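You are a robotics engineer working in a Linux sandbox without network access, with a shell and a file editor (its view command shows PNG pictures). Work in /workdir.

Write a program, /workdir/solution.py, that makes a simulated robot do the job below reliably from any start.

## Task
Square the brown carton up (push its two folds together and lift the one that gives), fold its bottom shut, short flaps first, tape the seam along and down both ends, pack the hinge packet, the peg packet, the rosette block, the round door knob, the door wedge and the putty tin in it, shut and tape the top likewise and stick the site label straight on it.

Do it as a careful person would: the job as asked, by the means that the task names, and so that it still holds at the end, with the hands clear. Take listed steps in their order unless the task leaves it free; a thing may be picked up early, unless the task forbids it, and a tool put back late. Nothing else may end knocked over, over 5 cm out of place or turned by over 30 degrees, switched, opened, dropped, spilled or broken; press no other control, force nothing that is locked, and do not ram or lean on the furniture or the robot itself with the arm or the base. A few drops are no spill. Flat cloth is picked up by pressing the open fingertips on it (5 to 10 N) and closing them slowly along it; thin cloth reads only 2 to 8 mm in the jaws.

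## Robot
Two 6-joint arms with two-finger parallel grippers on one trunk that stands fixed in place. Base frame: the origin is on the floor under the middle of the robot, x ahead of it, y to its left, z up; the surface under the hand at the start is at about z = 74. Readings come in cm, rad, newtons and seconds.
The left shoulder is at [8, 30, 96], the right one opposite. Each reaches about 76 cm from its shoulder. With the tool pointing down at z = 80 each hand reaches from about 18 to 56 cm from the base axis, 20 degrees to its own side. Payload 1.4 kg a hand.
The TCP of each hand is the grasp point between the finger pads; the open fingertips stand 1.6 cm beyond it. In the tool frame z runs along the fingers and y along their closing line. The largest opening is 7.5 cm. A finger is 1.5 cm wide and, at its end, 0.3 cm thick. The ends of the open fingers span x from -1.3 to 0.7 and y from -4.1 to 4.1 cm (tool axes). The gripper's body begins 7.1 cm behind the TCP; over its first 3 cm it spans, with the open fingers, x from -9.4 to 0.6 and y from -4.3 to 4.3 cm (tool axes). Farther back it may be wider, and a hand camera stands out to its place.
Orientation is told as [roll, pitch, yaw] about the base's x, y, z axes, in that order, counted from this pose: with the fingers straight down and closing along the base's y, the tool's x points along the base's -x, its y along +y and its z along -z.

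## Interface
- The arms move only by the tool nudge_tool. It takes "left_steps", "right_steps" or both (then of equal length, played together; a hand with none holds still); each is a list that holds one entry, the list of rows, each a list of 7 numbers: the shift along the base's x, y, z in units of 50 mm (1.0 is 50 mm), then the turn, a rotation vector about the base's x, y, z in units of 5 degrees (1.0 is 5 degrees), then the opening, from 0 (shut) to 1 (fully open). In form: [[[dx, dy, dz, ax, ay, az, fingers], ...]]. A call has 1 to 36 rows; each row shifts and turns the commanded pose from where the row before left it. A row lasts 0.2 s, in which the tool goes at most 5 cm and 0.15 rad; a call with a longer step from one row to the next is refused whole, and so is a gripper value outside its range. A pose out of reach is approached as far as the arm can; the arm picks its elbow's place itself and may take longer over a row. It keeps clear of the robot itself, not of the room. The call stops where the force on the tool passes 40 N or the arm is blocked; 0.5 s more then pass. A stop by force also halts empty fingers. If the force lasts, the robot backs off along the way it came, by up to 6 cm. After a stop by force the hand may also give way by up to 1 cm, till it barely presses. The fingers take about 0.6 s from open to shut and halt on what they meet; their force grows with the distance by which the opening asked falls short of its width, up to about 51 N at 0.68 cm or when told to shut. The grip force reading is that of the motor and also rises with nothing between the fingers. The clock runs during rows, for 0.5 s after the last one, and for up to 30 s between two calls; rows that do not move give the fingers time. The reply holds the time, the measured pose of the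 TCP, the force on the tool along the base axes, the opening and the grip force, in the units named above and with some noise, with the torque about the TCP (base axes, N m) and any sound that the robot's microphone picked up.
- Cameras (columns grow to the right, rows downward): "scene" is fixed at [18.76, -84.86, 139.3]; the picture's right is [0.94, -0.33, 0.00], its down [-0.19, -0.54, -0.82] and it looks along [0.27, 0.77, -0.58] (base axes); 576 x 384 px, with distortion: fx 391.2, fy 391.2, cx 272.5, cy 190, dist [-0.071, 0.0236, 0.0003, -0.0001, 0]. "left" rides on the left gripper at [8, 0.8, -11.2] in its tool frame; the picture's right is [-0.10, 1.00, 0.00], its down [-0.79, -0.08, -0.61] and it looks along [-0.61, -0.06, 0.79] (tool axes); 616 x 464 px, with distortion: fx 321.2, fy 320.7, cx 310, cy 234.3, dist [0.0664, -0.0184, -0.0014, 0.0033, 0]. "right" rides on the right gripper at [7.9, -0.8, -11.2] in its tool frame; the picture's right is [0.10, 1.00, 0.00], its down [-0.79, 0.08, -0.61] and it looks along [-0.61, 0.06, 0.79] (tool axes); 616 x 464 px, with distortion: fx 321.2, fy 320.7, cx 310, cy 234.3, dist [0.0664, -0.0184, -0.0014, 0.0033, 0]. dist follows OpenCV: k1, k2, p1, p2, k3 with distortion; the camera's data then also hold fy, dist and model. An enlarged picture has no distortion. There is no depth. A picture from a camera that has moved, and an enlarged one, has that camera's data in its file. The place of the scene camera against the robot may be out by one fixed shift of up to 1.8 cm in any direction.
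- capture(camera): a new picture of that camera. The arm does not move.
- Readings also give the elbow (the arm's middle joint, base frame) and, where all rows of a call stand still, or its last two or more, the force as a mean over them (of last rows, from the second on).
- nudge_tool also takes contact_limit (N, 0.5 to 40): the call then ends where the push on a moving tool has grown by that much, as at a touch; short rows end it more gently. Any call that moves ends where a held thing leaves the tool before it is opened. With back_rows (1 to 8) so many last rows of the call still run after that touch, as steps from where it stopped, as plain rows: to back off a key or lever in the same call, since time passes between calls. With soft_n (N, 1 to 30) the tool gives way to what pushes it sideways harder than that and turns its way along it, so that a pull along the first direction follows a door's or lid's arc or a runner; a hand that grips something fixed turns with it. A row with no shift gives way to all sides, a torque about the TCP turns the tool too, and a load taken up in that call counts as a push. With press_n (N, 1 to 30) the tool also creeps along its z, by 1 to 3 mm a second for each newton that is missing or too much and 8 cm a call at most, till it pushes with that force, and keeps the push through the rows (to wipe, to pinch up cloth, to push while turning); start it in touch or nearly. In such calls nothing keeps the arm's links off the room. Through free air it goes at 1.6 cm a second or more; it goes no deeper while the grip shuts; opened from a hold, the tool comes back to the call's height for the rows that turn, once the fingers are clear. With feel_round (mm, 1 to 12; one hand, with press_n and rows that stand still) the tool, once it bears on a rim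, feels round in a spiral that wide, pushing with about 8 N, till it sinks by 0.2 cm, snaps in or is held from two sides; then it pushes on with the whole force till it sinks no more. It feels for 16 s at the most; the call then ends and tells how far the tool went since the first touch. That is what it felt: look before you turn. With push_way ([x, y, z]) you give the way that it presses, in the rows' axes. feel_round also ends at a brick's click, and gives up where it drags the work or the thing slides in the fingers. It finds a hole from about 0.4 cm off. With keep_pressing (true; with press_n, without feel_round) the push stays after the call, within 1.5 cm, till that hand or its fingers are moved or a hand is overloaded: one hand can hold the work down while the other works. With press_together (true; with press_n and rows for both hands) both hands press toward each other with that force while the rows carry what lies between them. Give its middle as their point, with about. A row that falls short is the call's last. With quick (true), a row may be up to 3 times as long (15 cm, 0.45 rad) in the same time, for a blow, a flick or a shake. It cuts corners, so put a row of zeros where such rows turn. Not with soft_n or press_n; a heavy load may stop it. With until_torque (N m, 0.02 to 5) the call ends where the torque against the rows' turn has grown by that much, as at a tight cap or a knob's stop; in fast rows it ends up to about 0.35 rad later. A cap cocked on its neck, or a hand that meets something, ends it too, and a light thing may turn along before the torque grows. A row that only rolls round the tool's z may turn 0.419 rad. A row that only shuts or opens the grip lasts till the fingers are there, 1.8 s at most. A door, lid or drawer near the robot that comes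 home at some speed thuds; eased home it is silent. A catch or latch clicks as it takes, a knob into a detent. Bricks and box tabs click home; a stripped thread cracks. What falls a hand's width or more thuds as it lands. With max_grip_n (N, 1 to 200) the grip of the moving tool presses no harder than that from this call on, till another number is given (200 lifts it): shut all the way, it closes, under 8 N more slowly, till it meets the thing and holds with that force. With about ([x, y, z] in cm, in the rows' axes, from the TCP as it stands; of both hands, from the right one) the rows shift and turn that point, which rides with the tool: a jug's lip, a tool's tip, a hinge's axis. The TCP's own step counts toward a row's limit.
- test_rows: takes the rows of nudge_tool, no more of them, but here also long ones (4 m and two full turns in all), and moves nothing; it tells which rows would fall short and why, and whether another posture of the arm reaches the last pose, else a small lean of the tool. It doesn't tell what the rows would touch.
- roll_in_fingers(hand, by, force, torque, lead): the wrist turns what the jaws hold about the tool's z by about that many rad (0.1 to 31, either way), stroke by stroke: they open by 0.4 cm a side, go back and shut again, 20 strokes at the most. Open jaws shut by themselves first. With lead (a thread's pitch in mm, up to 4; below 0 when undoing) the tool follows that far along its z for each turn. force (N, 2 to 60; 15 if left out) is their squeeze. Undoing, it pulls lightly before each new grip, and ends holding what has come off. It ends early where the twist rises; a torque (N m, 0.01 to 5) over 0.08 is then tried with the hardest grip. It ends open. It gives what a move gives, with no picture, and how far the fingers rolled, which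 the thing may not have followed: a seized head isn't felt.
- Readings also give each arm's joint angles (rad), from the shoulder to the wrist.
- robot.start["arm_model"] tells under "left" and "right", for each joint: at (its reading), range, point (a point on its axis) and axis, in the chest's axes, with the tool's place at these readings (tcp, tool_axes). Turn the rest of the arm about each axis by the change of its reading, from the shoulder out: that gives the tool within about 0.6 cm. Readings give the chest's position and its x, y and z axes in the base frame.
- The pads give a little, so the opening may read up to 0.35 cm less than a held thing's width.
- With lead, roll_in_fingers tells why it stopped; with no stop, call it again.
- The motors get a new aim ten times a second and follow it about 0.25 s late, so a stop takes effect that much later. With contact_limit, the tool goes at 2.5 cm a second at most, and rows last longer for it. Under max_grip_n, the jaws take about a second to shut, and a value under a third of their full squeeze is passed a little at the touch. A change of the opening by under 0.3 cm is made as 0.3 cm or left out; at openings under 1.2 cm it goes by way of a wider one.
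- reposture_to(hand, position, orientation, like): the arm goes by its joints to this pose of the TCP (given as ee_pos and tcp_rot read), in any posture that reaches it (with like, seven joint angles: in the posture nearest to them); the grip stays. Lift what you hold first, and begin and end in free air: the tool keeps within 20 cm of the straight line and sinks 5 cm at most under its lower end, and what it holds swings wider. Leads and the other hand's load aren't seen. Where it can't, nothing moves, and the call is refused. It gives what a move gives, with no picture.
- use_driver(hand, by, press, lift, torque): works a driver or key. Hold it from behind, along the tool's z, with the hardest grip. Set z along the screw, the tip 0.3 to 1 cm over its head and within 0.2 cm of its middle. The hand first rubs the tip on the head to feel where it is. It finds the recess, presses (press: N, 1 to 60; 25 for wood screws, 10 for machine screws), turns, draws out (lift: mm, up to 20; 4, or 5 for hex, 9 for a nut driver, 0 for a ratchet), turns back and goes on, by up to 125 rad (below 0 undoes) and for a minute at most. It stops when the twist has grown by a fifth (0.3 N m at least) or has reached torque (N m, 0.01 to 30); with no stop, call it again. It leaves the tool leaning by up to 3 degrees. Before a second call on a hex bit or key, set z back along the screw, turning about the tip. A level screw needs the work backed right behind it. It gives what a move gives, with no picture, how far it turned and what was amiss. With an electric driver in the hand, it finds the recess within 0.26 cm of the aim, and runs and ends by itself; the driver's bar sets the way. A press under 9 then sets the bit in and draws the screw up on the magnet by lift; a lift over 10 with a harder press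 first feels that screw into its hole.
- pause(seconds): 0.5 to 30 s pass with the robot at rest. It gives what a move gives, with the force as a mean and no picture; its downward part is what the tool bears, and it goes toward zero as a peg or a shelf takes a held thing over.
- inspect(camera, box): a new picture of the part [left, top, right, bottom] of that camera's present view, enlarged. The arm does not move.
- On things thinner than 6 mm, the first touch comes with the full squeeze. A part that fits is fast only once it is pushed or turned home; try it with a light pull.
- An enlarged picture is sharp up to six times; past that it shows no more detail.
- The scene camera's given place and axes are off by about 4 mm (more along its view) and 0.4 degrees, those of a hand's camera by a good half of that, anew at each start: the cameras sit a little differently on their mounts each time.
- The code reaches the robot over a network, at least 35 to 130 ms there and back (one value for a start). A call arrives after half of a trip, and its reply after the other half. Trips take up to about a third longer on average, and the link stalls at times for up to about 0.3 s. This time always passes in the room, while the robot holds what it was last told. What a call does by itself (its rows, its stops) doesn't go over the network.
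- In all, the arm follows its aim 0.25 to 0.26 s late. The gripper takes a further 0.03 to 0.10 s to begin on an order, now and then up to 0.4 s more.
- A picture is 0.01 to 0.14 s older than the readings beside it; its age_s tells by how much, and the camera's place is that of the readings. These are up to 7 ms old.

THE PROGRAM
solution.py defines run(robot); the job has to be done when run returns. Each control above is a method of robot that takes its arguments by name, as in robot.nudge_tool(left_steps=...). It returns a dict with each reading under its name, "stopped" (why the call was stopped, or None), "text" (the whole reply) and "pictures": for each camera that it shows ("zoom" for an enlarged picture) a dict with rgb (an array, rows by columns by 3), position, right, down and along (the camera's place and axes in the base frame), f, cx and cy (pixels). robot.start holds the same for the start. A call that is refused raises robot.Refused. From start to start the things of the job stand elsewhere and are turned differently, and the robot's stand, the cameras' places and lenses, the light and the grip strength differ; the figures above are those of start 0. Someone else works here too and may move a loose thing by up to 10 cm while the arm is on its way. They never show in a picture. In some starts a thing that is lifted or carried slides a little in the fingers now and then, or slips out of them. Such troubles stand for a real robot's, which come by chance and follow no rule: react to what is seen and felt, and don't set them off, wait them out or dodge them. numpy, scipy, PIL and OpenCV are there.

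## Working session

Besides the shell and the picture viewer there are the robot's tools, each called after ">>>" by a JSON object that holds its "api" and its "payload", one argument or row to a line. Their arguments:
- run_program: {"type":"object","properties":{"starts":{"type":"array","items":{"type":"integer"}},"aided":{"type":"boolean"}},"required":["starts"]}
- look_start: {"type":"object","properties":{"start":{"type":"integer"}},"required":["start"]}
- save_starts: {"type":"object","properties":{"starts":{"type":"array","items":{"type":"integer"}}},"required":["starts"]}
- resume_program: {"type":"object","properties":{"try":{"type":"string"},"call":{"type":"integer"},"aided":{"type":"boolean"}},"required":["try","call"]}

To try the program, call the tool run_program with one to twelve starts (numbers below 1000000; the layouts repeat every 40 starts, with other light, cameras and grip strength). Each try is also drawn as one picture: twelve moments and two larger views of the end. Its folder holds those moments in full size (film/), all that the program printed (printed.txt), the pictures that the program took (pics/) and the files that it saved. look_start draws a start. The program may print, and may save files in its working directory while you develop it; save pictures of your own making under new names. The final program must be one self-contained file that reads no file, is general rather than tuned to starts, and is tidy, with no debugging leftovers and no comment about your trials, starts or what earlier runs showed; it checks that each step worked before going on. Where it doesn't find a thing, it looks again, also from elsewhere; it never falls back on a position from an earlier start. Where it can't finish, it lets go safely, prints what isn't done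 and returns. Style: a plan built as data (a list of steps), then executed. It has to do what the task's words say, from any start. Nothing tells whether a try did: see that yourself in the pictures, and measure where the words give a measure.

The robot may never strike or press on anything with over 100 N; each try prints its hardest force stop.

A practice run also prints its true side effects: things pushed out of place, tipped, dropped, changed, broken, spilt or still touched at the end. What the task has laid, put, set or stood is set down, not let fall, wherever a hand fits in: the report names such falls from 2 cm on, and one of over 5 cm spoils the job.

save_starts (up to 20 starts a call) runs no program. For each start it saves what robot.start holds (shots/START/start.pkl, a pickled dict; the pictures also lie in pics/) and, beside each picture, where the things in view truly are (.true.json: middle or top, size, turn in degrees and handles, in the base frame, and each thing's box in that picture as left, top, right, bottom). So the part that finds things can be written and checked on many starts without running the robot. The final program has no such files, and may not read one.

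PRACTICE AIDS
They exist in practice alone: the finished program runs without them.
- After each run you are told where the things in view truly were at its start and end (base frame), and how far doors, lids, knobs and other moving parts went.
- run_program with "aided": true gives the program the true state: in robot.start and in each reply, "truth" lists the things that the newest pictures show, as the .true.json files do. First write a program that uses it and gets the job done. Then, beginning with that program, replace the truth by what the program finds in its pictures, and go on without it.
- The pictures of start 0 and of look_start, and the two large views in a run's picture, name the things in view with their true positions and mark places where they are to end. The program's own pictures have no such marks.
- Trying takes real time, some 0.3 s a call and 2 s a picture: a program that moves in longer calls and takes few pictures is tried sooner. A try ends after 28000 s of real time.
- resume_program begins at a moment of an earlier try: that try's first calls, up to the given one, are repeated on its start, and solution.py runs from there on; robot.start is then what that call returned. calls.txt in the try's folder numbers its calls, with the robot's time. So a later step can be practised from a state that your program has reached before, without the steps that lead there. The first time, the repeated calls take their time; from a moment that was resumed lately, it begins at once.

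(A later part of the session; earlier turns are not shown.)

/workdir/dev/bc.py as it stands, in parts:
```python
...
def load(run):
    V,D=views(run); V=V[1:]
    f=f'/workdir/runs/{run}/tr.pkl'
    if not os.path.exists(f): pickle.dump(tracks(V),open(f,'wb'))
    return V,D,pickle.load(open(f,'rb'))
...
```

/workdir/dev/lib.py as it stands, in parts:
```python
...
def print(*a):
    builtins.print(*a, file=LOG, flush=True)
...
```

```bash
cd /workdir; cat src/e_carton.py src/f_turn.py
```

```text
# ---------------------------------------------------------------- making up the carton

def reach(hand, poses):
    return min(joints(hand, *pose[:2])[1] for pose in poses)


def first_in_reach(hand, options, poses_of):
    """The first option whose poses are well within reach, or else the best one."""
    return max(options, key=lambda option: min(0.15, reach(hand, poses_of(option))))


def squaring_place(bot):
    """Where the flat carton leaves the right hand room beside the feeder and the left one room before the robot."""
    flat = bot.things['carton']
    least = max(45.0, bot.known['edges'][0] + 16.7 + 7 * sin(max(flat.yaw, 0)))
    return vec(max(flat.place[0], least), min(flat.place[1], max(1.0, bot.things['feeder'].centre[1] + 39)), TABLE)


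def shove_right(bot):
    """Two left fingertips push the flat carton by its left fold, on a curve that takes out some of its turn."""
    def plan():
        flat, blocks = bot.things['carton'], blocks_of(bot, 'carton')
        fold = flat.place + (LONG + SHORT + 1.3) * flat.axes[:, 1] + 0.3 * Z

        def merit(option):
            p, R = option
            return min(0.3, *(room(body('left', joints('left', p + up * Z, R)[0], 6), blocks) for up in (0, 2, 4))) + \
                10 * min(0.1, reach('left', [(p + 5 * Z, R)]))

        tools = [turn(Z, flat.yaw) @ turn(X, roll) @ rpy(0, 0, -90) for roll in (-20, -12, -5)]
        p, R = max(((tip(fold + aside * flat.axes[:, 2], R), R) for aside in (0, 1, -1) for R in tools), key=merit)
        return dict(left=(p + 5 * Z, R, 0.8)), flat, p, R

    _, flat, p, R = approach(bot, 'carton', plan)
    bot.go('left', (p,), step=1.2, settle=2)
    way, place, yaw = [], flat.place, flat.yaw
    while place[1] > squaring_place(bot)[1] + 0.5:
        place, yaw = place - turn(Z, yaw) @ Y, yaw - np.clip(yaw, -0.8, 0.8)
        F = turn(Z, yaw - flat.yaw)
        way.append((place + F @ (p - 0.7 * flat.axes[:, 1] - flat.place), F @ R))
    show(bot, 'low', ['left']); bot.look('right')
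    bot.go('left', *way, step=1, settle=1)
    show(bot, 'far', ['left']); bot.look('right'); spy(bot, 'far')
    bot.go('left', (bot.left.aim[0] + Y + 5 * Z,))
    bot.things['carton'] = flat.but(place=place, yaw=yaw)


def shove_ahead(bot):
    """A left fingertip pushes the flat carton away from the robot by the middle of its near edge."""
    def plan():
        flat = bot.things['carton']
        R = turn(Z, flat.yaw) @ turn(Y, -8) @ rpy(0, 0, -90)
        p = tip(flat.place + (WALL + FLAP + 1.5) * flat.axes[:, 2] + 0.4 * Z, R)
        return dict(left=(p + 5 * Z, R, 1)), flat, p

    _, flat, p = approach(bot, 'carton', plan)
    ahead, distance = -flat.axes[:, 2], squaring_place(bot)[0] - flat.place[0]
    bot.go('left', (None, None, 0), (p,), step=1.2, settle=2)
    show(bot, 'low', ['left'])
    bot.go('left', (p + (distance + 1.2) * ahead,), step=1, settle=1)
    show(bot, 'far', ['left']); bot.look('right'); spy(bot, 'far')
    bot.go('left', (p + distance * ahead + 5 * Z,), step=2)
    bot.things['carton'] = flat.but(place=flat.place + distance * ahead)


def bring_carton(bot):
    """Slides the flat carton to where both hands have room to work on it."""
    for _ in range(7):
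        ahead, right = np.abs(squaring_place(bot) - bot.things['carton'].place)[:2]
        if ahead < 1.2 and right < 3.8:
            return
        (shove_ahead if right < 3 else shove_right)(bot)
        find(bot, 'carton')
    raise Trouble('the flat carton is out of the way of the hands')


def prong(flat, angle, R, depth, push=0.0, down=0.0):
    """The pose at which the lower of the open right fingers bears the right fold, raised by an angle."""
    right = -flat.axes[:, 1]
    up, out = right * cos(angle) + Z * sin(angle), right * sin(angle) - Z * cos(angle)
    hinge = flat.place + (LONG + SHORT * sin(flat.skew)) * right + CARD * Z
    corner = hinge + CARD * out + 2 * SHORT * up + 2 * flat.axes[:, 2]
    slope = max(angle, 60)
    return tip(corner - depth * (right * cos(slope) + Z * sin(slope)) + 2.5 * R[:, 1], R), R, 5 / 7.5, -push * right - down * Z


def on_ledge(flat, lean, out, z):
    """The pose of the shut left fingers at the ledge where the lower long flap of the flat carton stands out."""
    R = turn(Z, flat.yaw) @ turn(Y, -lean) @ rpy(0, 0, -90)
    p = flat.place - (1.5 + SHORT * sin(flat.skew)) * flat.axes[:, 1] + (WALL + FLAP + 0.15 + out) * flat.axes[:, 2]
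    return tip(level(p, z), R), R


def press_ledge(bot, flat):
    """From a touch of the table: goes in just over the lower flap till it meets the upper one, presses down and leans back."""
    def stage(lean, out, z, push=NONE):
        return *on_ledge(flat, lean, out, table + z), 0, push

    table, height = bot.left.tips()[2], 0.68
    for _ in range(4):
        bot.go('left', stage(18, 1.3, 0.8), stage(18, 0.9, height), step=0.5, settle=2)
        bot.go('left', stage(18, -0.7, height), step=0.5)
        note('ledge', table - TABLE, bot.left.tips()[2] - table)
        bot.go('left', stage(18, -0.7, 0.35, -5 * Z), step=0.3)
        sunk = bot.left.tips()[2] - table
        note('pressed', sunk)
        if 0.08 < sunk < 0.55:
            return bot.go('left', stage(33, -0.8, 0.4, -10 * Z - 2 * flat.axes[:, 2]), turn_step=0.07)
        height -= np.sign(sunk - 0.3) * 0.17
        bot.go('left', stage(18, -0.3, 1.6), stage(18, 1.3, 1.6), step=0.8)
    raise Trouble('the fingertip does not find the edge of the lower flap')


def square_up(bot):
    """Pushes the right fold of the flat carton toward the left one, lifts it and bends the walls past square.

    A left fingertip holds the other side down, by the ledge where the lower long flap stands out.
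    """
    def plan():
        flat = bot.things['carton']
        right, start = -flat.axes[:, 1], 90 + flat.skew
        forks = [turn(Z, flat.yaw) @ turn(X, 30) @ rpy(0, pitch) for pitch in range(-12, -56, -6)]
        RR = first_in_reach('right', forks, lambda R: [prong(flat, angle, R, 2.2) for angle in (40, 90, 139)])
        fold = prong(flat, start, RR, 0.2 + start / 20)[0]
        return dict(left=(*on_ledge(flat, 18, 1.3, TABLE + 6), 1), right=(fold + 1.5 * right + 6 * Z, RR, 1)), flat, fold

    hover, flat, fold = approach(bot, 'carton', plan)
    right, start, R = -flat.axes[:, 1], 90 + flat.skew, hover['right'][1]
    beside, touch = fold + 1.5 * right, (None, None, None, -3 * Z)
    bot.move([(*hover['left'][:2], 0), on_ledge(flat, 18, 1.3, TABLE + 1)], [(*hover['right'][:2], 5 / 7.5), (beside + Z,)], step=1.2, settle=1)
    bot.move([on_ledge(flat, 18, 1.3, TABLE), touch], [(beside - 0.3 * Z,), touch], step=0.4, rest=1)
    low = (bot.right.pose()[0][2] - fold[2] + 0.15) * Z
    note('low', low[2], np.degrees(np.arcsin(R[0, 2])))
    press_ledge(bot, flat)
    bot.go('right', (beside + low, None, None, NONE), (fold + low,), (None, None, None, -4 * right), step=0.6)
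    note('at fold', bot.right.pose()[0] - fold - low)
    rising = [prong(flat, angle, R, 0.2 + angle / 20, 4.5 - angle / 25) for angle in line(start, 40, 5)]
    bot.go('right', *[(p + low, *rest) for p, *rest in rising], step=0.8)
    spy(bot, '40')
    bot.go('right', *[prong(flat, angle, R, 2.2, 2.5) for angle in (55, 72, 90)], step=1.5)
    spy(bot, '90')
    bot.go('right', *[prong(flat, angle, R, 2.2, 2, down) for angle, down in ((105, 1), (120, 2), (132, 4), (139, 5))], step=1.5, rest=2)
    spy(bot, '139')
    bot.go('right', *[prong(flat, angle, R, 2.2) for angle in (125, 110, 95, 80)], step=1)
    p = prong(flat, 72, R, 1.2)[0]
    bot.move([(None, None, None, NONE), on_ledge(flat, 33, 1.5, TABLE + 3.5), on_ledge(flat, 33, 2, TABLE + 12)],
             [(p,), (p + 3 * right + 5 * Z,)], step=2)
    bot.things['carton'] = flat.but(place=flat.place + (SHORT * sin(flat.skew) + 1.5) * right, skew=-10.0)
    require(find(bot, 'carton', 'skew').skew > -30, 'the carton has not stayed open')


def pinch(bot, *hands):
    """Shuts the fingers on a flap; where they halt early, they get a second and a third go."""
    for _ in range(3):
        bot.move(**{h: [(None, None, 0)] for h in hands}, rest=2)
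        loose = [h for h in hands if bot.arm[h].opening > 0.6]
        if not loose:
            break
        note('loose', bot.left.opening, bot.right.opening)
        bot.move(**{h: [(None, None, min(1, bot.arm[h].opening / 7.5 + 0.15))] for h in loose}, rest=1)
    require(all(0.1 < bot.arm[h].opening < 1.2 for h in hands), 'a flap is not in the fingers')


def stand_up(bot):
    """Takes the lying carton by the flap of its roof, swings it upright clear of the table and stands it at the work place."""
    box, place = bot.things['carton'], bot.known['work place']
    up, along, toward = box.axes.T
    depth = WALL + 0.35 if box.lower[0] > 45 else WALL + FLAP + 0.15
    start = box.centre + (SHORT + 0.1) * (up * cos(box.skew) + along * sin(box.skew)) + 10.9 * toward
    end = place + (SHORT + 0.1) * turn(Z, box.skew) @ X

    def poses(hand, bearing):
        def stage(angle, lift):
            share = max(0, angle - 20) / 70
            F = turn(Z, box.yaw * (1 - share)) @ turn(Y, max(angle, 20))
            height = TABLE + (10.9 + depth) * sin(angle) + (start[2] - TABLE) * cos(angle) + lift
            p = level((start - 1.5 * toward) * (1 - share) + end * share, height)
            return p + 4 * side * F @ Y, frame(F @ vec(cos(bearing), -side * sin(bearing), 0), side * F @ Z)

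        side = SIDE[hand]
        at, (p, R) = (start + 4 * side * along, stage(0, 0)[1]), stage(90, -0.3)
        return dict(hover=[(at[0] + 4.8 * toward, at[1])], at=[at, (at[0] + 2 * Z, at[1]), stage(16, 1.2)],
                    swing=[stage(angle, 2.5) for angle in (26, 45, 60, 75, 90)], down=[(p, R)],
                    away=[(p + vec(-0.7, 2 * side, 5), turn(Y, -20) @ R), (p + vec(-10, 16 * side, 7), turn(Y, -25) @ R)])

    def merit(option):
        hand, way = option[0], poses(*option)
        free = min(clearance(bot, hand, pose, 5, blocks_of(bot, 'carton'), -1) for pose in way['hover'] + way['at'])
        return min(0.12, reach(hand, sum(way.values(), []))) + 0.1 * min(0.8, free) - abs(option[1] - 50) / 5000

    hand, bearing = max(((h, bearing) for h in HANDS for bearing in (40, 50, 60)), key=merit)
    way = poses(hand, bearing)
    note('grip', hand, bearing, merit((hand, bearing)))
    travel(bot, **{hand: (*way['hover'][0], 0.7)})
    bot.go(hand, way['at'][0], step=2)
    spy(bot, 'at')
    bot.go(hand, (*way['at'][1], 0.45), way['at'][2], step=1, rest=1)
    pinch(bot, hand)
    spy(bot, 'pinch')
    bot.arm[hand].hold('carton')
    bot.go(hand, *way['swing'], step=2, rest=2)
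    spy(bot, 'hang')
    bot.go(hand, *way['down'], step=0.8, settle=1)
    spy(bot, 'down')
    bot.arm[hand].hold(None)
    bot.go(hand, (None, None, 0.8), rest=3)
    bot.go(hand, *way['away'], step=1.5)
    bot.things['carton'] = box.but(place=place, yaw=0.0, pitch=0.0)
    find(bot, 'carton', 'skew')


def true_up(bot):
    """Pinches both short flaps, racks the walls past square and back, and breaks the creases of these flaps."""
    box, place = bot.things['carton'], bot.known['work place']
    height = box.centre[2] + 10.6

    def grip(hand, place, yaw, skew, up=0.0):
        return level(place + turn(Z, yaw) @ Y * LONG * SIDE[hand], height + up), rpy(0, -33, yaw + skew)

    def bent(hand, roll):
        (p, R), F = grip(hand, place, 0, 0), turn(X, roll)
        crease = level(p, box.centre[2] + WALL - 0.2)
        return crease + F @ (p - crease), F @ R

    travel(bot, **{h: (*grip(h, box.place, box.yaw, box.skew, 6), 1) for h in HANDS})
    bot.both(lambda h: [grip(h, box.place, box.yaw, box.skew)], step=2.5)
    pinch(bot, *HANDS)
    bot.both(lambda h: [grip(h, place, -15, 45)])
    spy(bot, 'racked')
    bot.both(lambda h: [(*grip(h, place, 0, 0), 0, -2.5 * Z)], settle=0)
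    for side in (1, -1):
        bot.both(lambda h: [bent(h, side * angle * (1 if SIDE[h] == side else 0.7)) for angle in (14, 28, 40, 20, 0)], step=1.5)
        spy(bot, 'creased')
    bot.both(lambda h: [(None, None, 0.6, NONE)], rest=2)
    bot.both(lambda h: [grip(h, place, 0, 0, 6)])
    bot.things['carton'] = box.but(place=place, yaw=0.0, skew=0.0, upper=(15, 15, 0, 0))
    require(abs(find(bot, 'carton', 'skew').skew) < 9, 'the carton is not square')


def fold_short_flaps(bot, depth, hold):
    """Folds both short flaps at once, far enough past shut that they spring back to lie level."""
    box = bot.things['carton']

    def stage(hand, angle, push=0.0, away=0.0):
        out = box.axes[:, 1] * SIDE[hand]
        R = end_on(out, np.interp(angle, [0, 90, 130, 160], [50, 45, 35, 12]))
        face = out * cos(angle) + Z * sin(angle)
        p = box.centre + out * (LONG + 0.15 + away) + Z * (WALL - 0.2) + 6.2 * (Z * cos(angle) - out * sin(angle))
        return tip(p, R), R, 1, -push * face

    travel(bot, **{h: stage(h, 0, away=3)[:3] for h in HANDS})
    bot.both(lambda h: [stage(h, angle, 5.5 * min(1, angle / 45)) for angle in np.linspace(10, depth, 10)], step=1.5)
    bot.wait(hold)
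    spy(bot, 'over')
    bot.both(lambda h: [stage(h, angle) for angle in (130, 110, 90, 70, 45)], step=1.5)
    bot.things['carton'] = box.but(upper=(88, 88, 0, 0))
    require(min(find(bot, 'carton', 'skew', 'short flaps').upper[:2]) > 60, 'the short flaps have sprung back')
    bot.things['carton'], bot.known['taped'] = bot.things['carton'].but(upper=(90, 90, 0, 0)), False


def fold_long_flaps(bot):
    """Bends both long flaps by their ends. The right fingers come to lie on the near flap, which frees the left hand
    to straddle the seam and hold both flaps shut."""
    box = bot.things['carton']
    goal = box.but(place=taping_place(bot), yaw=0.0, skew=0.0, upper=[90] * 4)
    shift = goal.place + 1.2 * X - box.place

    def stage(hand, angle, opening, push=0.0, share=1.0, back=0.0, up=0.0, roll=None, tilt=0.0):
        F = turn(Z, box.yaw + (goal.yaw - box.yaw) * share)
        out, side = F @ Y * SIDE[hand], -F @ X * SIDE[hand]
        lean, end, radius = {'left': (72, 9.8, 5.6), 'right': (60, 8.5, 6.0)}[hand]
        face = side * cos(angle) + Z * sin(angle)
        R = turn(np.cross(side, Z), angle if roll is None else roll) @ end_on(out, lean + tilt)
        p = box.centre + shift * share + Z * (WALL + 0.15) + side * SHORT + out * (end + back)
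        p = p + (radius + up) * (Z * cos(angle) - side * sin(angle)) + CARD / 2 * face
        return tip(p, R), R, opening / 7.5, -push * face

    def straddle(angle, push=0.0, up=0.0):
        half, R = np.interp(angle, [66, 90], [3.75, 2.7]), turn(Y, np.interp(angle, [62, 80], [-7, 0])) @ end_on(Y, 40)
        p = goal.centre + vec(0, 8.5, WALL + CARD + (SHORT + 0.1 - half) * cos(angle) / sin(angle) + up)
        return tip(p, R), R, half / 3.75, -push * Z

    start = 38 * (max(box.upper[2:]) > 20)
    travel(bot, **{h: stage(h, start, 6, share=0, back=4, up=2 * (not start), roll=max(start, 15 * (h == 'right')))[:3] for h in HANDS})
    bot.both(lambda h: [stage(h, start, 6, share=0)], settle=1)
    pinch(bot, *HANDS)
    bot.things['carton'] = goal.but(upper=(90, 90, 45, 45))
    spy(bot, 'pinch')
    bot.both(lambda h: [stage(h, max(angle, start), 0, push, share) for angle, push, share in
                        ((0, 0, 0.4), (12, 4, 0.5), (24, 6, 0.6), (36, 6, 0.8), (48, 5, 1))], step=1.5)
    spy(bot, '48')
    bot.go('left', stage('left', 58, 0, 7, roll=56), stage('left', 68, 0, 8, roll=58), step=1.5)
    spy(bot, 'near')
    bot.go('right', stage('right', 56, 0, 7), stage('right', 63, 0, 10), step=1.5)
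    spy(bot, 'trap')
    bot.move([stage('left', 63, 1.0, roll=56), stage('left', 63, 1.0, back=3, roll=50, tilt=2)], [stage('right', 63, 0, 13)], step=1.2)
    spy(bot, 'out')
    bot.go('left', stage('left', 35, 3, back=3, up=4, roll=15, tilt=-15), straddle(60, up=4.8), step=3)
    bot.go('left', straddle(60, up=1.2), straddle(62, 6), straddle(66, 15), step=1)
    spy(bot, 'straddle'); note('   height', bot.left.tips() - goal.centre - (WALL + CARD) * Z, bot.right.opening)
    bot.go('right', stage('right', 63, 0.9, 2), stage('right', 63, 0.9, back=4.5), stage('right', 50, 0.9, back=6, up=3, tilt=-8), step=1.5)
    spy(bot, 'right out')
    bot.go('left', straddle(73, 15), straddle(81, 16), straddle(90, 19), step=1)
    bot.things['carton'] = goal
    looks = (watch(bot, 'carton', ['right'], aside) for aside in (0, 25, -25))
    require(any(refit(bot, 'carton', views, ['skew'], least=0.05) for views in looks), 'the long flaps are not shut')


# ---------------------------------------------------------------- turning the carton

def swivel(bot, half, lever, first, degrees, place):
    """Turns the shut carton on the table: two fingers push opposite walls, each near one end of its wall."""
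    box = bot.things['carton']
    top = box.centre[2] + WALL + CARD

    def stage(hand, share, push=0.0, away=0.0, up=0.0):
        out = turn(Z, first + degrees * share) @ X * SIDE[hand]
        edge = box.place + (place - box.place) * share + out * (half + CARD / 2 + away)
        edge = level(edge + np.cross(Z, out) * lever * np.sign(degrees), top + up)
        offset = edge - vec(6, 30 * SIDE[hand], top)
        R = rpy(0, -np.clip(2 * (norm(offset) - 37), 15, 35) - 1.5 * up, heading(offset))
        return against(edge, -out, R, 2.5), R, 0, -push * out

    travel(bot, **{h: stage(h, 0, away=1.6, up=5)[:3] for h in HANDS})
    bot.both(lambda h: [stage(h, 0, away=1.6), stage(h, 0)], step=2)
    count = int(abs(degrees) / 10) + 4
    bot.both(lambda h: [stage(h, share, 1.5) for share in line(0, 1, count + 1)[1:]], step=1.5, rest=1)
    spy(bot, 'swivel')
    bot.both(lambda h: [stage(h, 1, away=1.5), stage(h, 1, away=2, up=5)], step=2)
    bot.things['carton'] = box.but(place=place, yaw=box.yaw + degrees)
    find(bot, 'carton')


def swap_ends(bot):
    """From now on the carton counts as straight when it has been turned end for end."""
    bot.things['carton'] = bot.things['carton'].but(yaw=bot.things['carton'].yaw - 180)


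def set_straight(bot):
    """Turns and slides the shut carton till it stands straight at the taping place."""
    place = taping_place(bot)
    for _ in range(5):
        box = bot.things['carton']
        if abs(box.yaw) < 11 and norm(box.place - place) < 4:
            return
        if box.yaw < -100:
            swivel(bot, SHORT, 8, box.yaw + 180, -80 - box.yaw, place)
        else:
            swivel(bot, LONG, 5.5, box.yaw + 90, -box.yaw, place)
    raise Trouble('the carton does not come to stand straight')


def lay_over(bot):
    """Lays the carton on its far wall. Two fingertips nip it by the near edges of its end walls and lift it,
    so that it swings round between them till its open end faces the robot."""
    box = bot.things['carton']
    goal = box.but(place=vec(max(43, bot.known['work place'][0] - 1), -1, TABLE), yaw=0.0, pitch=90.0)
    nip = vec(-6.8, 0, -1.3)
    start, end = (at.centre + at.axes @ nip for at in (box, goal))

    def stage(hand, share, height, push=0.0, away=0.0):
        F = turn(Z, box.yaw * (1 - share))
        out, ahead = F @ Y * SIDE[hand], F @ turn(Y, 35 + 35 * share) @ X
        R = frame(ahead * cos(40) - out * sin(40), SIDE[hand] * (ahead * sin(40) + out * cos(40)))
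        return tip(level(start + (end - start) * share, height) + out * (LONG + CARD + 0.25 + away), R), R, 0, -push * out

    travel(bot, **{h: stage(h, 0, start[2] + 2, away=3)[:3] for h in HANDS})
    bot.both(lambda h: [stage(h, 0, start[2], away=0.8)], settle=2)
    bot.both(lambda h: [stage(h, 0, start[2]), stage(h, 0, start[2], 7.5)], step=0.6)
    spy(bot, 'nip', HANDS)
    bot.both(lambda h: [stage(h, 0.5, TABLE + 18, 7.5)], step=1)
    spy(bot, 'half', HANDS)
    bot.both(lambda h: [stage(h, 1, TABLE + 21, 7.5)], step=0.5, rest=6)
    spy(bot, 'hang', HANDS)
    bot.both(lambda h: [stage(h, 1, end[2] - 0.5, 7.5), stage(h, 1, end[2] - 0.5), stage(h, 1, end[2], away=1.5)], step=0.6)
    bot.both(lambda h: [stage(h, 1, end[2] + 4, away=3)])
    bot.things['carton'] = goal.but(pitch=-90.0, skew=-box.skew, upper=box.lower, lower=[90] * 4)
    find(bot, 'carton')
```

```bash
cd /workdir; ls runs/101_start13 | head -20; grep -l "held thing left" runs/*/log.txt | while read f; do echo "$f: $(grep -B40 -m1 'held thing left' $f | grep '^== ' | tail -1 | cut -c1-50) -> $(grep -m1 'held thing left' $f | cut -c1-110) :: $(grep -A3 -m1 'held thing left' $f | grep FAILED | cut -c1-90)"; done | tail -40
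```

```text
calls.txt
film
film.png
index.pkl
lag.txt
log.txt
pics
printed.txt
solution.py
state.pkl
views.pkl
runs/015_start0/log.txt:  ->    !! stops so far: 2, the hardest at 40 N | stopped in row 5 (right hand): the held thing left the tool; the  :: 
runs/071_start1/log.txt:  ->    !! t=126 stopped in row 8 (right hand): the held thing left the tool; the commanded pose is now the measure :: FAILED in 3 square_up t=126 Trouble('a move was stopped')  | require:26 < move:274 < go:30
runs/092_start12/log.txt: == 2 park_gun t=106.1 call=51 cpu=3 ->    !! t=124 heard: thud | stopped in row 5 (left hand): the held thing left the tool; the commanded pose is no :: FAILED in 3 clear_work_place t=133 Trouble('the door wedge is not in the fingers')  | requ
runs/092_start3/log.txt:  ->    !! t=354 heard: thud | stopped in row 7 (right hand): the held thing left the tool; the commanded pose is n :: 
runs/092_start9/log.txt: == 10 take_gun t=286.1 call=139 cpu=2 ->    !! t=292 heard: thud, thud, thud | stopped in row 21 (right hand): the held thing left the tool; the comman :: FAILED in 11 lay_tape t=294 Trouble('the tape gun has slipped from the fingers')  | requir
runs/093_start5/log.txt: == 30 pack_one t=682.4 call=306 cpu=6 ->    !! t=717 stopped in row 1 (left hand): the held thing left the tool; the commanded pose is now the measured :: FAILED in 31 pack_one t=717 call=330 Trouble('the hinge packet has slipped from the finger
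runs/097_start9/log.txt:  ->    !! t=320 heard: snap, thud, thud, thud | stopped in row 5 (right hand): the held thing left the tool; the c :: FAILED in 13 probe t=320 call=160 Trouble('the gun has slipped from the fingers')  | lose:
```

```bash
cd /workdir; grep -n "peg\|fold_short\|<over>\|FAILED\|straddle\|height" runs/101_start14/log.txt | cut -c1-210 | tail -32; cat dev/truth.py | head -70
```

```text
9:   <over> t=89  centre err [-0.1 -0.1 -0.2] rot [-0.  1. -0.]
43:   <over> t=240 xy=[38.8 -0.2] yaw=2 skew=-2 up=[164 164   2   4] lo=[0 0 0 0] op 7.49 7.45
45:== 8 fold_short_flaps t=245.6 call=124 cpu=2
51:   <straddle> t=267 xy=[40.2 -4.2] yaw=1 skew=-2 up=[96 95 72 65] lo=[0 0 0 0] op 7.5 0.29
52:   height [0.36 9.1  1.14] 0.29
81:   <over> t=355  centre err [-0.2 -0.1 -0. ] rot [ 0. -0. -0.]
122:   <over> t=477  centre err [ 0.2 -0.1 -0.1] rot [ 0. -2. -0.]
184:set by peg packet (0, 20, 0.0) 0 [47.69 49.44 75.7 ] 25
185:   seen peg packet [53.5 49.7] 43 m=0.26[ 0.88  0.82 23.78] | err [0.3 0. ] 0
187:   <shut> t=681 peg p  err [-0.  -0.2] dz 0.0 yaw -1 tilt 0 op 4.31
188:   <down> t=690 peg p  err [-0.2  0.1] dz 0.0 yaw 0 tilt 1 op 4.31
189:put in peg packet (0, 5, -1.9500000000000002)
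190:   seen peg packet [47.7 49.4] 25 m=0.28[ 0.9   0.86 24.94] | err [ 0.2 -0.2] -1
192:   <shut> t=705 peg p  err [-0.1  0.1] dz 0.0 yaw -1 tilt 0 op 4.28
194:   <above> t=721 peg p  err [-0.4  1.4] dz 2.2 yaw 0 tilt 11 op 4.28
195:   <down> t=724 peg p  err [0.1 0.9] dz -0.2 yaw 0 tilt 11 op 4.28
197:   <in> t=730 peg p  err [0.3 0.8] dz -0.3 yaw 0 tilt 4 op 5.39
222:   <over> t=843 xy=[40.2 -0.9] yaw=-2 skew=2 up=[132 141   1  -1] lo=[90 90 90 90] op 7.46 7.5
224:== 34 fold_short_flaps t=848.0 call=392 cpu=2
231:   <straddle> t=874 xy=[43.4 -4.5] yaw=-10 skew=-0 up=[88 89 17 67] lo=[90 90 90 90] op 7.5 0.41
232:   height [-0.84 10.22 -0.83] 0.41
294:FAILED in 39 lay_tape t=1002 call=460 Trouble('the tape does not stick')  | lay_tape:1806
297:   <over> t=1019  centre err [ 0.5 -0.2  0. ] rot [ 0. -1. -0.]
301:FAILED in 35 fold_long_flaps t=1034 call=473 Trouble('the left hand cannot reach [42. 12. 91.]')  | require:38 < solve:345 < solve:2411 < move:319 < travel:832 < fold_long_flaps:1487
306:FAILED in 35 fold_long_flaps t=1049 call=481 Trouble('the left hand cannot reach [42. 12. 91.]')  | require:38 < solve:345 < solve:2411 < move:319 < travel:832 < fold_long_flaps:1487


# ================================================================ DEV: truth stand-ins
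def true_carton(P, like):
    return true_carton_(P.fresh, like) or true_carton_(P.truth, like)
def true_carton_(T, like):
    """Carton from the truth, labelled like the expected one."""
    T = {tuple(n.split()[2:]): t for n, t in T.items() if n.startswith('brown carton') and 'inside' not in n}
    sk = [t['now'] if 'back' not in n else 180 - t['now'] for n, t in T.items() if n[-1:] == ('wall',)]
    skew = (np.mean(sk) if sk else like.skew + 90) - 90
    names = ('left', 'right', 'front', 'back')
    ang = lambda end: [T[(w, end, 'flap')]['now'] if (w, end, 'flap') in T else np.nan for w in names]
    c = Carton((0, 0), 0, 0, skew, np.nan_to_num(ang('bottom')), np.nan_to_num(ang('top')))
    own = c.own_panels().mean(1)
    keys = [('left', 'wall'), ('right', 'wall'), (), ('back', 'wall')] + [(w, e, 'flap') for e in ('bottom', 'top') for w in names]
    use = [i for i, k in enumerate(keys) if k in T]
    if len(use) < 3: return None
    A, B = own[use], np.array([T[keys[i]]['centre'] for i in use])
    C = Rotation.align_vectors(B - B.mean(0), A - A.mean(0))[0].as_matrix(); m = B.mean(0) - C @ A.mean(0)
    best = None
    for F, order in ((np.eye(3), [0, 1, 2, 3]), (np.diag([-1., -1, 1]), [1, 0, 3, 2]), (np.diag([-1., 1, -1]), [0, 1, 3, 2]), (np.diag([1., -1, -1]), [1, 0, 2, 3])):
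        fit = np.trace(like.axes.T @ C @ F)
        if best is None or fit > best[0]: best = (fit, F, order)
    _, F, order = best; C = C @ F; flip = F[2, 2] < 0
    up, lo = [np.array(ang(e))[order] for e in (('top', 'bottom') if flip else ('bottom', 'top'))]
    out = Carton(m, heading(C[:, 1]) - 90, like.pitch, -skew if flip else skew, np.where(np.isnan(up), like.upper, up), np.where(np.isnan(lo), like.lower, lo))
    out.yaw = wrap(out.yaw)
    return out, m[2] - out.centre[2], np.degrees(norm(rotvec(out.axes.T @ C)))
def tell(c, dz=0, tilt=0):
    return f'xy={c.place[:2].round(1)} yaw={c.yaw:.0f} skew={c.skew:.0f} up={c.upper.round().astype(int)} lo={c.lower.round().astype(int)}' + (f' DZ={dz:.1f} TILT={tilt:.0f}' if abs(dz) > .3 or tilt > 2.5 else '')
def spy(bot, tag, hands=()):
    if DRY: return
    r = true_carton(bot.robot, bot.things['carton']) if bot.robot.truth else None
    note(f'   <{tag}> t={bot.robot.t:.0f}', tell(to_robot(bot, r[0]), *r[1:]) if r else '', 'op', bot.left.opening, bot.right.opening)
    if hands: show(bot, tag, hands)
ALIAS = {'gun': 'blue tape gun', 'feeder': 'site label'}
def true_thing(T, name):
    t = T.get(ALIAS.get(name, name))
    if not t: return None
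    p = vec(*t['centre'])
    if name == 'feeder': return Thing(SIZES[name], p + turn(Z, t['yaw'] + 90) @ X, t['yaw'] + 90, name=name)
    return Thing(SIZES[name], p, t['yaw'], t['foot_top_z'][0], name=name)
def to_robot(bot, t):
    tf = bot.known.get('tf', NONE); F = turn(Z, tf[2])
    if isinstance(t, Carton): return t.but(place=F @ t.place + vec(*tf[:2], 0), yaw=t.yaw + tf[2])
    return Thing(t.size, F @ t.centre + vec(*tf[:2], 0), t.yaw + tf[2], t.foot, t.name)
def seen(bot, name, thing, merit, views=()):
    for v in views: v.expect, v.found, v.name = bot.things[name], thing, name
    s, P = '', bot.robot
    if name == 'carton':
        r = true_carton(P, thing) if P.truth else None
        if not r and 'brown carton' in P.truth and not views:
            c = P.truth['brown carton']; r = Carton(vec(*c['centre']) + 8.5 * turn(Z, c['yaw']) @ X, c['yaw'] + 90, -90, -88), 0, 0
        if r and 'tf' not in bot.known:
            d = wrap(thing.yaw - r[0].yaw); bot.known['tf'] = np.r_[(thing.place - turn(Z, d) @ r[0].place)[:2], d]; note('tf', bot.known['tf'], 'edges', np.round(bot.known['edges']))
        if r:
            t = to_robot(bot, r[0]); s = f' | err {(thing.place - t.place)[:2].round(1)} {wrap(thing.yaw - t.yaw):.0f} sk {thing.skew - t.skew:.0f} fl {(thing.upper - t.upper).round().astype(int)} lo {t.lower.round().astype(int)}' + (f' DZ={r[1]:.1f} TILT={r[2]:.0f}' if abs(r[1]) > .3 or r[2] > 2.5 else '')
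        return note(f'   seen {tell(thing).split(" lo=")[0]} m={merit:.2f}{getattr(merit, "parts", "")}{s}')
    t = true_thing(P.truth, name)
    if t:
        t = to_robot(bot, t); e = thing.centre - t.centre; a = wrap(thing.yaw - t.yaw, TURNS.get(name, 360) or 1e-3); s = f' | err {e[:2].round(1)} {a:.0f}'
        if not views and norm(e) < 1 and abs(a) < 5 and merit > 0.03: return
    elif not views and merit > 0.03: return
    note(f'   seen {name} {thing.centre[:2].round(1)} {thing.yaw:.0f} m={merit:.2f}{getattr(merit, "parts", "")}{s}')
def spy_gun(bot, tag):
    if DRY or 'blue tape gun' not in bot.robot.truth: return
    g = bot.robot.truth['blue tape gun']; tf = bot.known['tf']; M = lambda p: turn(Z, tf[2]) @ vec(*p) + vec(*tf[:2], 0); c = M(g['centre']); fresh = '' if 'blue tape gun' in bot.robot.fresh else 'STALE'
    if 'gun' in bot.things: return note(f'   <{tag}>', fresh, 'off', (c - bot.things['gun'].centre).round(1), 'yaw', wrap(g['yaw'] + tf[2] - bot.things['gun'].yaw), 'tilt', g['tilt'])
    p, R = bot.right.pose(); shift, axes = bot.known['gun in hand']; G = R @ axes; o = p + R @ shift
    d = M(g['handles'][0]) - c; r = np.cross(unit(G @ vec(-9.3, -1.74, 0)), unit(d)); true = c + spin(r) @ G @ ROLLER
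```

```bash
cd /workdir; sed -n 150,226p runs/101_start14/log.txt | grep -v "seen [a-z]* [a-z]*.* m=\|<shut>" | cut -c1-200; python3 - <<'E'
import pickle,sys,types
sys.path.insert(0,'dev')
from off import *
S=pickle.load(open('runs/101_start14/state.pkl','rb'))
for t,s in S.items():
    if s['name']=='fold_short_flaps' and t>800:
        for n,v in s['truth'].items():
            if 'carton' not in n or 'top' in n or 'wall' in n: print(n,{k:v[k] for k in ('centre','yaw','tilt','now','foot_top_z') if k in v})
E
```

```text
[low] t=557 l p=[32.5 36.8 76.4] dp=[ 0.6 -0.   0.2] dR=[-0. -1. -0.] P=[-0.4 -1.1  1.3] op=7.5 q=[  4  23 141  13 135  87] lag=[ 0 -1 -1  1 -1  0]
   seen xy=[40.4 -0.6] yaw=-0 skew=1 up=[4 5 2 3] m=0.19[  0.42   0.67 119.81] | err [ 0.2 -0. ] 1 sk -1 fl [4 5 1 1] lo [90 92 90 90]
   <above> t=579 roset  err [ 0.1 -0.1] dz 2.9 yaw 1 tilt 1 op 5.49
   <down> t=581 roset  err [-0.4 -0. ] dz 0.0 yaw 1 tilt 2 op 5.49
[down] t=581 l p=[37.6 -7.2 77.1] dp=[ 0.1 -0.2  0.3] dR=[-0. -0.  0.] P=[ 0.1 -0.7 -0.3] op=5.49 q=[ 41  45  99   5  54 -37] lag=[ 0  2  0 -1 -1  0]
   <in> t=587 roset  err [-0.5 -0. ] dz 0.0 yaw 1 tilt 0 op 6.5
   <in> t=587 xy=[40.1 -0.6] yaw=-1 skew=2 up=[0 0 1 1] lo=[90 90 90 90] op 6.5 7.5
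== 28 pack_one t=586.6 call=278 cpu=15
put in door wedge (0, 35, 1.9500000000000002)
[low] t=600 l p=[42.9 33.1 76.4] dp=[ 0.5 -0.   0.2] dR=[ 0. -1.  0.] P=[-0.2 -0.2  0.1] op=7.49 q=[-14  37 110  33  55 -91] lag=[ 1  1 -1 -1 -1  1]
   seen xy=[40.3 -0.7] yaw=-0 skew=1 up=[3 1 2 0] m=0.22[  0.49   0.7  110.57] | err [ 0.3 -0.1] 0 sk -1 fl [ 3  1  1 -1] lo [90 90 90 90]
   <above> t=617 door   err [-0.4  1.7] dz 2.1 yaw -1 tilt 9 op 3.51
   <down> t=620 door   err [ 0.2 -0.1] dz 0.0 yaw 0 tilt 10 op 3.5
[down] t=620 l p=[43.8 -6.6 77.5] dp=[ 0.2 -0.3  0.6] dR=[-1. -1.  0.] P=[ 0.5 -1.3 -1.7] op=3.5 q=[ 41  48  89  12  69 -47] lag=[ 1  2 -1  1  1  1]
   <in> t=625 door   err [ 0.2 -0.1] dz 0.0 yaw 3 tilt 0 op 4.49
   <in> t=625 xy=[40.2 -1. ] yaw=-2 skew=2 up=[0 0 1 1] lo=[90 90 90 90] op 4.49 7.5
== 29 pack_one t=624.9 call=296 cpu=3
put in hinge packet (0, 5, -0.65)
put in hinge packet (0, 15, -2.6)
[low] t=639 l p=[59.5 34.8 76. ] dp=[ 0.1  0.1 -0.2] dR=[ 0. -0. -0.] P=[-0.1 -0.3  0.7] op=7.5 q=[-5 70 44 51 89 -5] lag=[ 0  1  0 -1  1 -1]
   seen xy=[40.4 -0.9] yaw=-2 skew=1 up=[ 3 -3  2 -2] m=0.15[  0.48   0.59 125.15] | err [0.2 0. ] -0 sk -1 fl [ 3 -3  1 -3] lo [90 90 90 90]
   <above> t=655 hinge  err [-0.1  0.3] dz 2.0 yaw -1 tilt 4 op 4.76
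   <down> t=657 hinge  err [-0.3  0.1] dz -0.1 yaw 0 tilt 5 op 4.76
[down] t=657 l p=[37.3 -2.8 77.3] dp=[ 0.  -0.3  0.4] dR=[-0. -0.  0.] P=[0.1 0.  1.1] op=4.76 q=[ 45  51  77  44  75 -45] lag=[ 0  2  0  0 -1  0]
   <in> t=663 hinge  err [-0.4  0. ] dz -0.3 yaw 0 tilt 3 op 5.75
   <in> t=663 xy=[40.2 -1. ] yaw=-2 skew=2 up=[0 0 1 1] lo=[90 90 90 90] op 5.75 7.5
== 30 pack_one t=662.9 call=316 cpu=3
set by peg packet (0, 20, 0.0) 0 [47.69 49.44 75.7 ] 25
[low] t=679 l p=[53.6 49.3 76.1] dp=[ 0.3 -0.3 -0.1] dR=[-0. -1. -1.] P=[-0.3  0.1  0.5] op=7.46 q=[-22  57  70  34  97  20] lag=[ 0  1 -1 -1 -1 -1]
   <down> t=690 peg p  err [-0.2  0.1] dz 0.0 yaw 0 tilt 1 op 4.31
put in peg packet (0, 5, -1.9500000000000002)
[low] t=703 l p=[49.6 50.3 76.1] dp=[ 0.2  0.2 -0. ] dR=[ 0. -1.  0.] P=[-0.1 -0.5  0.5] op=7.5 q=[-25  65  55  55  90   0] lag=[ 0  1 -1  0 -1 -1]
   seen xy=[40.4  0. ] yaw=-1 skew=1 up=[ 8 -7  1  0] m=0.18[  0.4    0.64 138.3 ] | err [0.2 1. ] 1 sk -1 fl [ 8 -7  0 -2] lo [90 90 90 90]
   <above> t=721 peg p  err [-0.4  1.4] dz 2.2 yaw 0 tilt 11 op 4.28
   <down> t=724 peg p  err [0.1 0.9] dz -0.2 yaw 0 tilt 11 op 4.28
[down] t=724 l p=[43.7 -1.  77.2] dp=[0.2 0.3 0.4] dR=[ 0. -0.  0.] P=[-0.1 -0.8 -0.6] op=4.28 q=[ 44  57  69  45  93 -47] lag=[ 1  2 -2  1  0  1]
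   <in> t=730 peg p  err [0.3 0.8] dz -0.3 yaw 0 tilt 4 op 5.39
   <in> t=730 xy=[40.2 -1. ] yaw=-2 skew=2 up=[-2  0  1  1] lo=[90 90 90 90] op 5.39 7.5
== 31 pack_one t=729.6 call=351 cpu=3
put in round door knob (0, 0, 0.0)
[low] t=742 l p=[33.9 27.9 76.1] dp=[ 0.5  0.1 -0. ] dR=[ 0. -1. -0.] P=[-0.4 -0.2  1.6] op=7.49 q=[  4  30 122  27  91   4] lag=[ 0  1 -1  0  0 -1]
   seen xy=[40.5 -0.9] yaw=-1 skew=1 up=[ 5 -2  0  0] m=0.21[  0.53   0.68 143.03] | err [0.3 0.1] 0 sk -1 fl [ 6 -2 -1 -2] lo [90 90 90 90]
   <above> t=758 round  err [-0.7  0.8] dz 1.8 yaw 0 tilt 10 op 4.61
   <down> t=760 round  err [-0.2  0.6] dz -0.4 yaw 0 tilt 10 op 4.61
[down] t=760 l p=[43.8 -0.7 80.3] dp=[0.2 0.2 0.1] dR=[ 0. -0. -0.] P=[-0.4 -0.5  0.4] op=4.61 q=[ 45  58  60  56  96 -47] lag=[ 0  2  0 -1  0  0]
   <in> t=766 round  err [0.  0.5] dz -0.4 yaw 0 tilt 4 op 5.7
   <in> t=766 xy=[40.2 -1. ] yaw=-2 skew=2 up=[-2  0  1  1] lo=[90 90 90 90] op 5.7 7.5
== 32 pack_one t=765.8 call=369 cpu=2
put in putty tin (0, 5, 0.0)
[low] t=778 l p=[36.8 45.9 76.1] dp=[ 0.2 -0.1 -0.1] dR=[ 0. -0. -1.] P=[-0.3  0.1  1.1] op=7.5 q=[-25  37 109  29  88 -26] lag=[ 0  1 -1  1  0  0]
   seen xy=[40.5 -0.9] yaw=-1 skew=1 up=[ 3 -3  1 -1] m=0.17[  0.5    0.62 144.59] | err [0.3 0.1] 0 sk -1 fl [ 5 -3  0 -2] lo [90 90 90 90]
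   <above> t=796 putty  err [0.1 0.3] dz 2.4 yaw 0 tilt 3 op 5.26
   <down> t=798 putty  err [-0.4  0.4] dz -0.2 yaw 0 tilt 5 op 5.26
[down] t=798 l p=[37.6 -0.7 79.8] dp=[0.2 0.  0.1] dR=[-1. -0. -0.] P=[-0.6 -0.3  0.5] op=5.26 q=[ 45  53  68  58  82 -46] lag=[ 0  2  0  0 -1  0]
   <in> t=803 putty  err [-0.4  0.4] dz -0.3 yaw 0 tilt 3 op 6.26
   <in> t=803 xy=[40.2 -1. ] yaw=-2 skew=2 up=[-2  0  1  1] lo=[90 90 90 90] op 6.26 7.5
== 33 pack_one t=803.3 call=387 cpu=2
   <over> t=843 xy=[40.2 -0.9] yaw=-2 skew=2 up=[132 141   1  -1] lo=[90 90 90 90] op 7.46 7.5
   seen xy=[40.3 -0.9] yaw=-2 skew=1 up=[85 91  2 -2] m=0.17[  0.37   0.82 190.9 ] | err [0.1 0. ] -0 sk -1 fl [ 5  5  1 -3] lo [90 90 90 90]
== 34 fold_short_flaps t=848.0 call=392 cpu=2
   <pinch> t=858 xy=[40.1 -1. ] yaw=-2 skew=2 up=[80 86 -1  1] lo=[90 90 90 90] op 0.27 0.27
   <48> t=860 xy=[42.6 -5.8] yaw=-16 skew=0 up=[81 86 19 15] lo=[90 90 90 90] op 0.9 1.37
hinge packet {'centre': [37.5, 0.1, 76.0], 'yaw': 89.0, 'tilt': 3, 'foot_top_z': [74.3, 77.6]}
peg packet {'centre': [44.4, 1.7, 76.3], 'yaw': -90.0, 'tilt': 4, 'foot_top_z': [74.3, 78.3]}
rosette block {'centre': [37.6, -8.3, 75.9], 'yaw': 91.0, 'tilt': 0, 'foot_top_z': [74.7, 77.2]}
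round door knob {'centre': [44.2, -0.2, 79.8], 'yaw': 144.0, 'tilt': 4, 'foot_top_z': [77.7, 82.0]}
door wedge {'centre': [44.5, -8.4, 76.2], 'yaw': -87.0, 'tilt': 0, 'foot_top_z': [74.7, 77.7]}
putty tin {'centre': [37.6, -0.4, 79.0], 'yaw': -157.0, 'tilt': 3, 'foot_top_z': [77.2, 80.9]}
site label {'centre': [30.2, -48.5, 81.5], 'yaw': -84.0, 'tilt': 0, 'foot_top_z': [81.4, 81.6]}
brown carton back wall {'centre': [49.5, -0.7, 79.2], 'now': 91.8}
brown carton left wall {'centre': [40.6, -13.0, 79.2], 'now': 88.2}
blue tape gun {'centre': [48.6, -59.0, 76.9], 'yaw': 29.0, 'tilt': 0, 'foot_top_z': [74.0, 79.8]}
label feeder {'centre': [32.8, -48.2, 77.7], 'yaw': -84.0, 'tilt': 0, 'foot_top_z': [74.0, 81.5]}
brown carton right wall {'centre': [41.0, 11.4, 79.2], 'now': 88.2}
brown carton left top flap {'centre': [40.6, -8.7, 84.2], 'now': 85.7}
brown carton right top flap {'centre': [41.0, 7.2, 84.7], 'now': 79.8}
brown carton back top flap {'centre': [49.4, -0.6, 88.6], 'now': 1.3}
brown carton front top flap {'centre': [32.2, -0.9, 88.6], 'now': 0.6}
```

```bash
cd /workdir; for f in runs/10[01]_*/log.txt runs/09[5-9]_*/log.txt; do echo -n "$(dirname $f | cut -c6-): "; grep -B1 "<above>" $f | grep "seen xy" | sed 's/.*err \(\[[^]]*\]\).*/\1/' | tr '\n' ' '; echo; done | grep "\["; echo; for f in runs/10[01]_*/log.txt; do echo -n "$(dirname $f | cut -c6-): "; grep "<in> .* err" $f | sed 's/.*t=[0-9]* \(...\).*err \(\[[^]]*\]\).*/\1\2/' | tr '\n' ' '; echo; done | grep "\["
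```

```text
100_start1: [0.2 0.1] [ 0.1 -0.2] [ 0.2 -0.2] [0.3 0.1] [0.3 0.2] [ 0.2 -0.2] 
100_start10: [ 0.2 -0.1] [ 0.1 -0.1] [ 0.1 -0.1] [ 0.1 -0.1] [ 0.1 -0.2] [ 0.1 -0.2] 
100_start11: [0.  0.1] [0.1 0.1] [0.2 0.1] 
100_start12: [ 0.2 -0.6] [ 0.2 -0.3] 
100_start3: [0.1 0.1] [-0.  -0.2] [ 0.1 -0.1] [ 0.1 -0.3] [ 0.  -0.3] [ 0.2 -0.1] 
100_start4: [0.6 0.4] [0.1 0.1] [0.1 0.1] [0.3 0.2] [0.6 0.3] [0.2 0.2] 
100_start5: [0.2 0. ] [0.3 0. ] [ 0.3 -0. ] [0.3 0. ] [0.4 0.1] [ 0.3 -0. ] 
100_start6: [0.1 0.1] [0.  0.3] 
101_start13: [0.1 0.2] [-0.   0.2] [0.  0.2] [0.1 0.1] [-0.   0.1] [0.1 0.2] 
101_start14: [ 0.2 -0. ] [ 0.3 -0.1] [0.2 0. ] [0.2 1. ] [0.3 0.1] [0.3 0.1] 
101_start16: [0.1 0.2] [0.2 0.3] [0.2 0.3] [ 0.1 -0. ] [0.2 0.2] [0.2 0.3] 
101_start18: [ 0.1 -0.2] [ 0.1 -0. ] [0.2 0.2] [-0.1  0.4] [0.2 0.2] [0.2 0.2] 
101_start19: [ 0.1 -0.2] [ 0.1 -0.1] [ 0.1 -0.2] [ 0.1 -0.2] [ 0.  -0.2] [ 0.1 -0.1] 
101_start41: [ 0. -0.] [0.1 0.1] [ 0.1 -0. ] [0.1 0.2] [0.1 0.5] [0.1 0.1] 
101_start46: [ 0.1 -0.1] [0.2 0.3] [0.1 0.1] [ 0.1 -0.1] [ 0.  -0.1] [0.1 0.1] 

100_start1: hin[-0.2 -0.5] ros[-0.1 -0.6] doo[0.3 0.2] peg[0.2 0.2] put[-0.2 -0.6] rou[-0.1 -0.8] 
100_start10: hin[0.1 0. ] ros[0.2 0.3] doo[ 0.9 -0.8] peg[ 0.4 -0.1] put[-0.   0.1] rou[ 0.  -0.2] 
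100_start11: hin[-0.2  0.2] ros[-0.8 -0.6] doo[0.2 0.1] 
100_start12: hin[-0.1  0.4] ros[-0.4  0.6] 
100_start3: hin[-0.2 -0.3] doo[0.7 0. ] peg[ 0.1 -0.2] ros[-0.3 -0.8] rou[0.1 0.1] put[-0.2 -0.8] 
100_start4: hin[-0.3  0. ] doo[0.5 0.6] ros[-0.3 -0.2] peg[0.4 0.7] rou[ 0.1 -0.7] put[-0.5 -0.1] 
100_start5: ros[-0.3  0.1] doo[0.3 0. ] peg[0.2 0.2] hin[-0.2  0.2] rou[ 0.1 -0.1] put[-0.1 -0.3] 
100_start6: hin[ 0.1 -0.2] ros[-0.2 -1. ] 
101_start13: hin[ 0.  -0.4] doo[0.4 0.1] peg[0.3 1.1] ros[-0.1  0.1] rou[-0.3  0.2] put[-0.1 -0.2] 
101_start14: ros[-0.5 -0. ] doo[ 0.2 -0.1] hin[-0.4  0. ] peg[0.3 0.8] rou[0.  0.5] put[-0.4  0.4] 
101_start16: hin[-0.1 -0. ] doo[0.5 0.4] ros[-0.6 -0.2] peg[0.1 0.4] rou[ 0. -1.] put[-0.2 -1. ] 
101_start18: hin[-0.1 -0.3] ros[-0.3 -0.2] doo[0.6 0.9] peg[0.2 0.4] put[-0.3 -0.6] rou[ 0.  -0.7] 
101_start19: hin[-0.2  0.2] ros[-0.3 -0.1] doo[1.4 0.3] peg[0.2 0.7] put[-0.4 -0.1] rou[-0.  -0.1] 
101_start41: ros[-0.4 -0.2] hin[-0.3 -0.5] doo[0.4 0.2] peg[0.5 0.7] put[-0.2 -0.6] rou[ 0.1 -0.2] 
101_start46: hin[-0.1 -0.2] doo[0.4 0.2] ros[-0.1  0.2] peg[ 0.3 -0. ] rou[-0.1  0.3] put[-0.4  0.2] 
```

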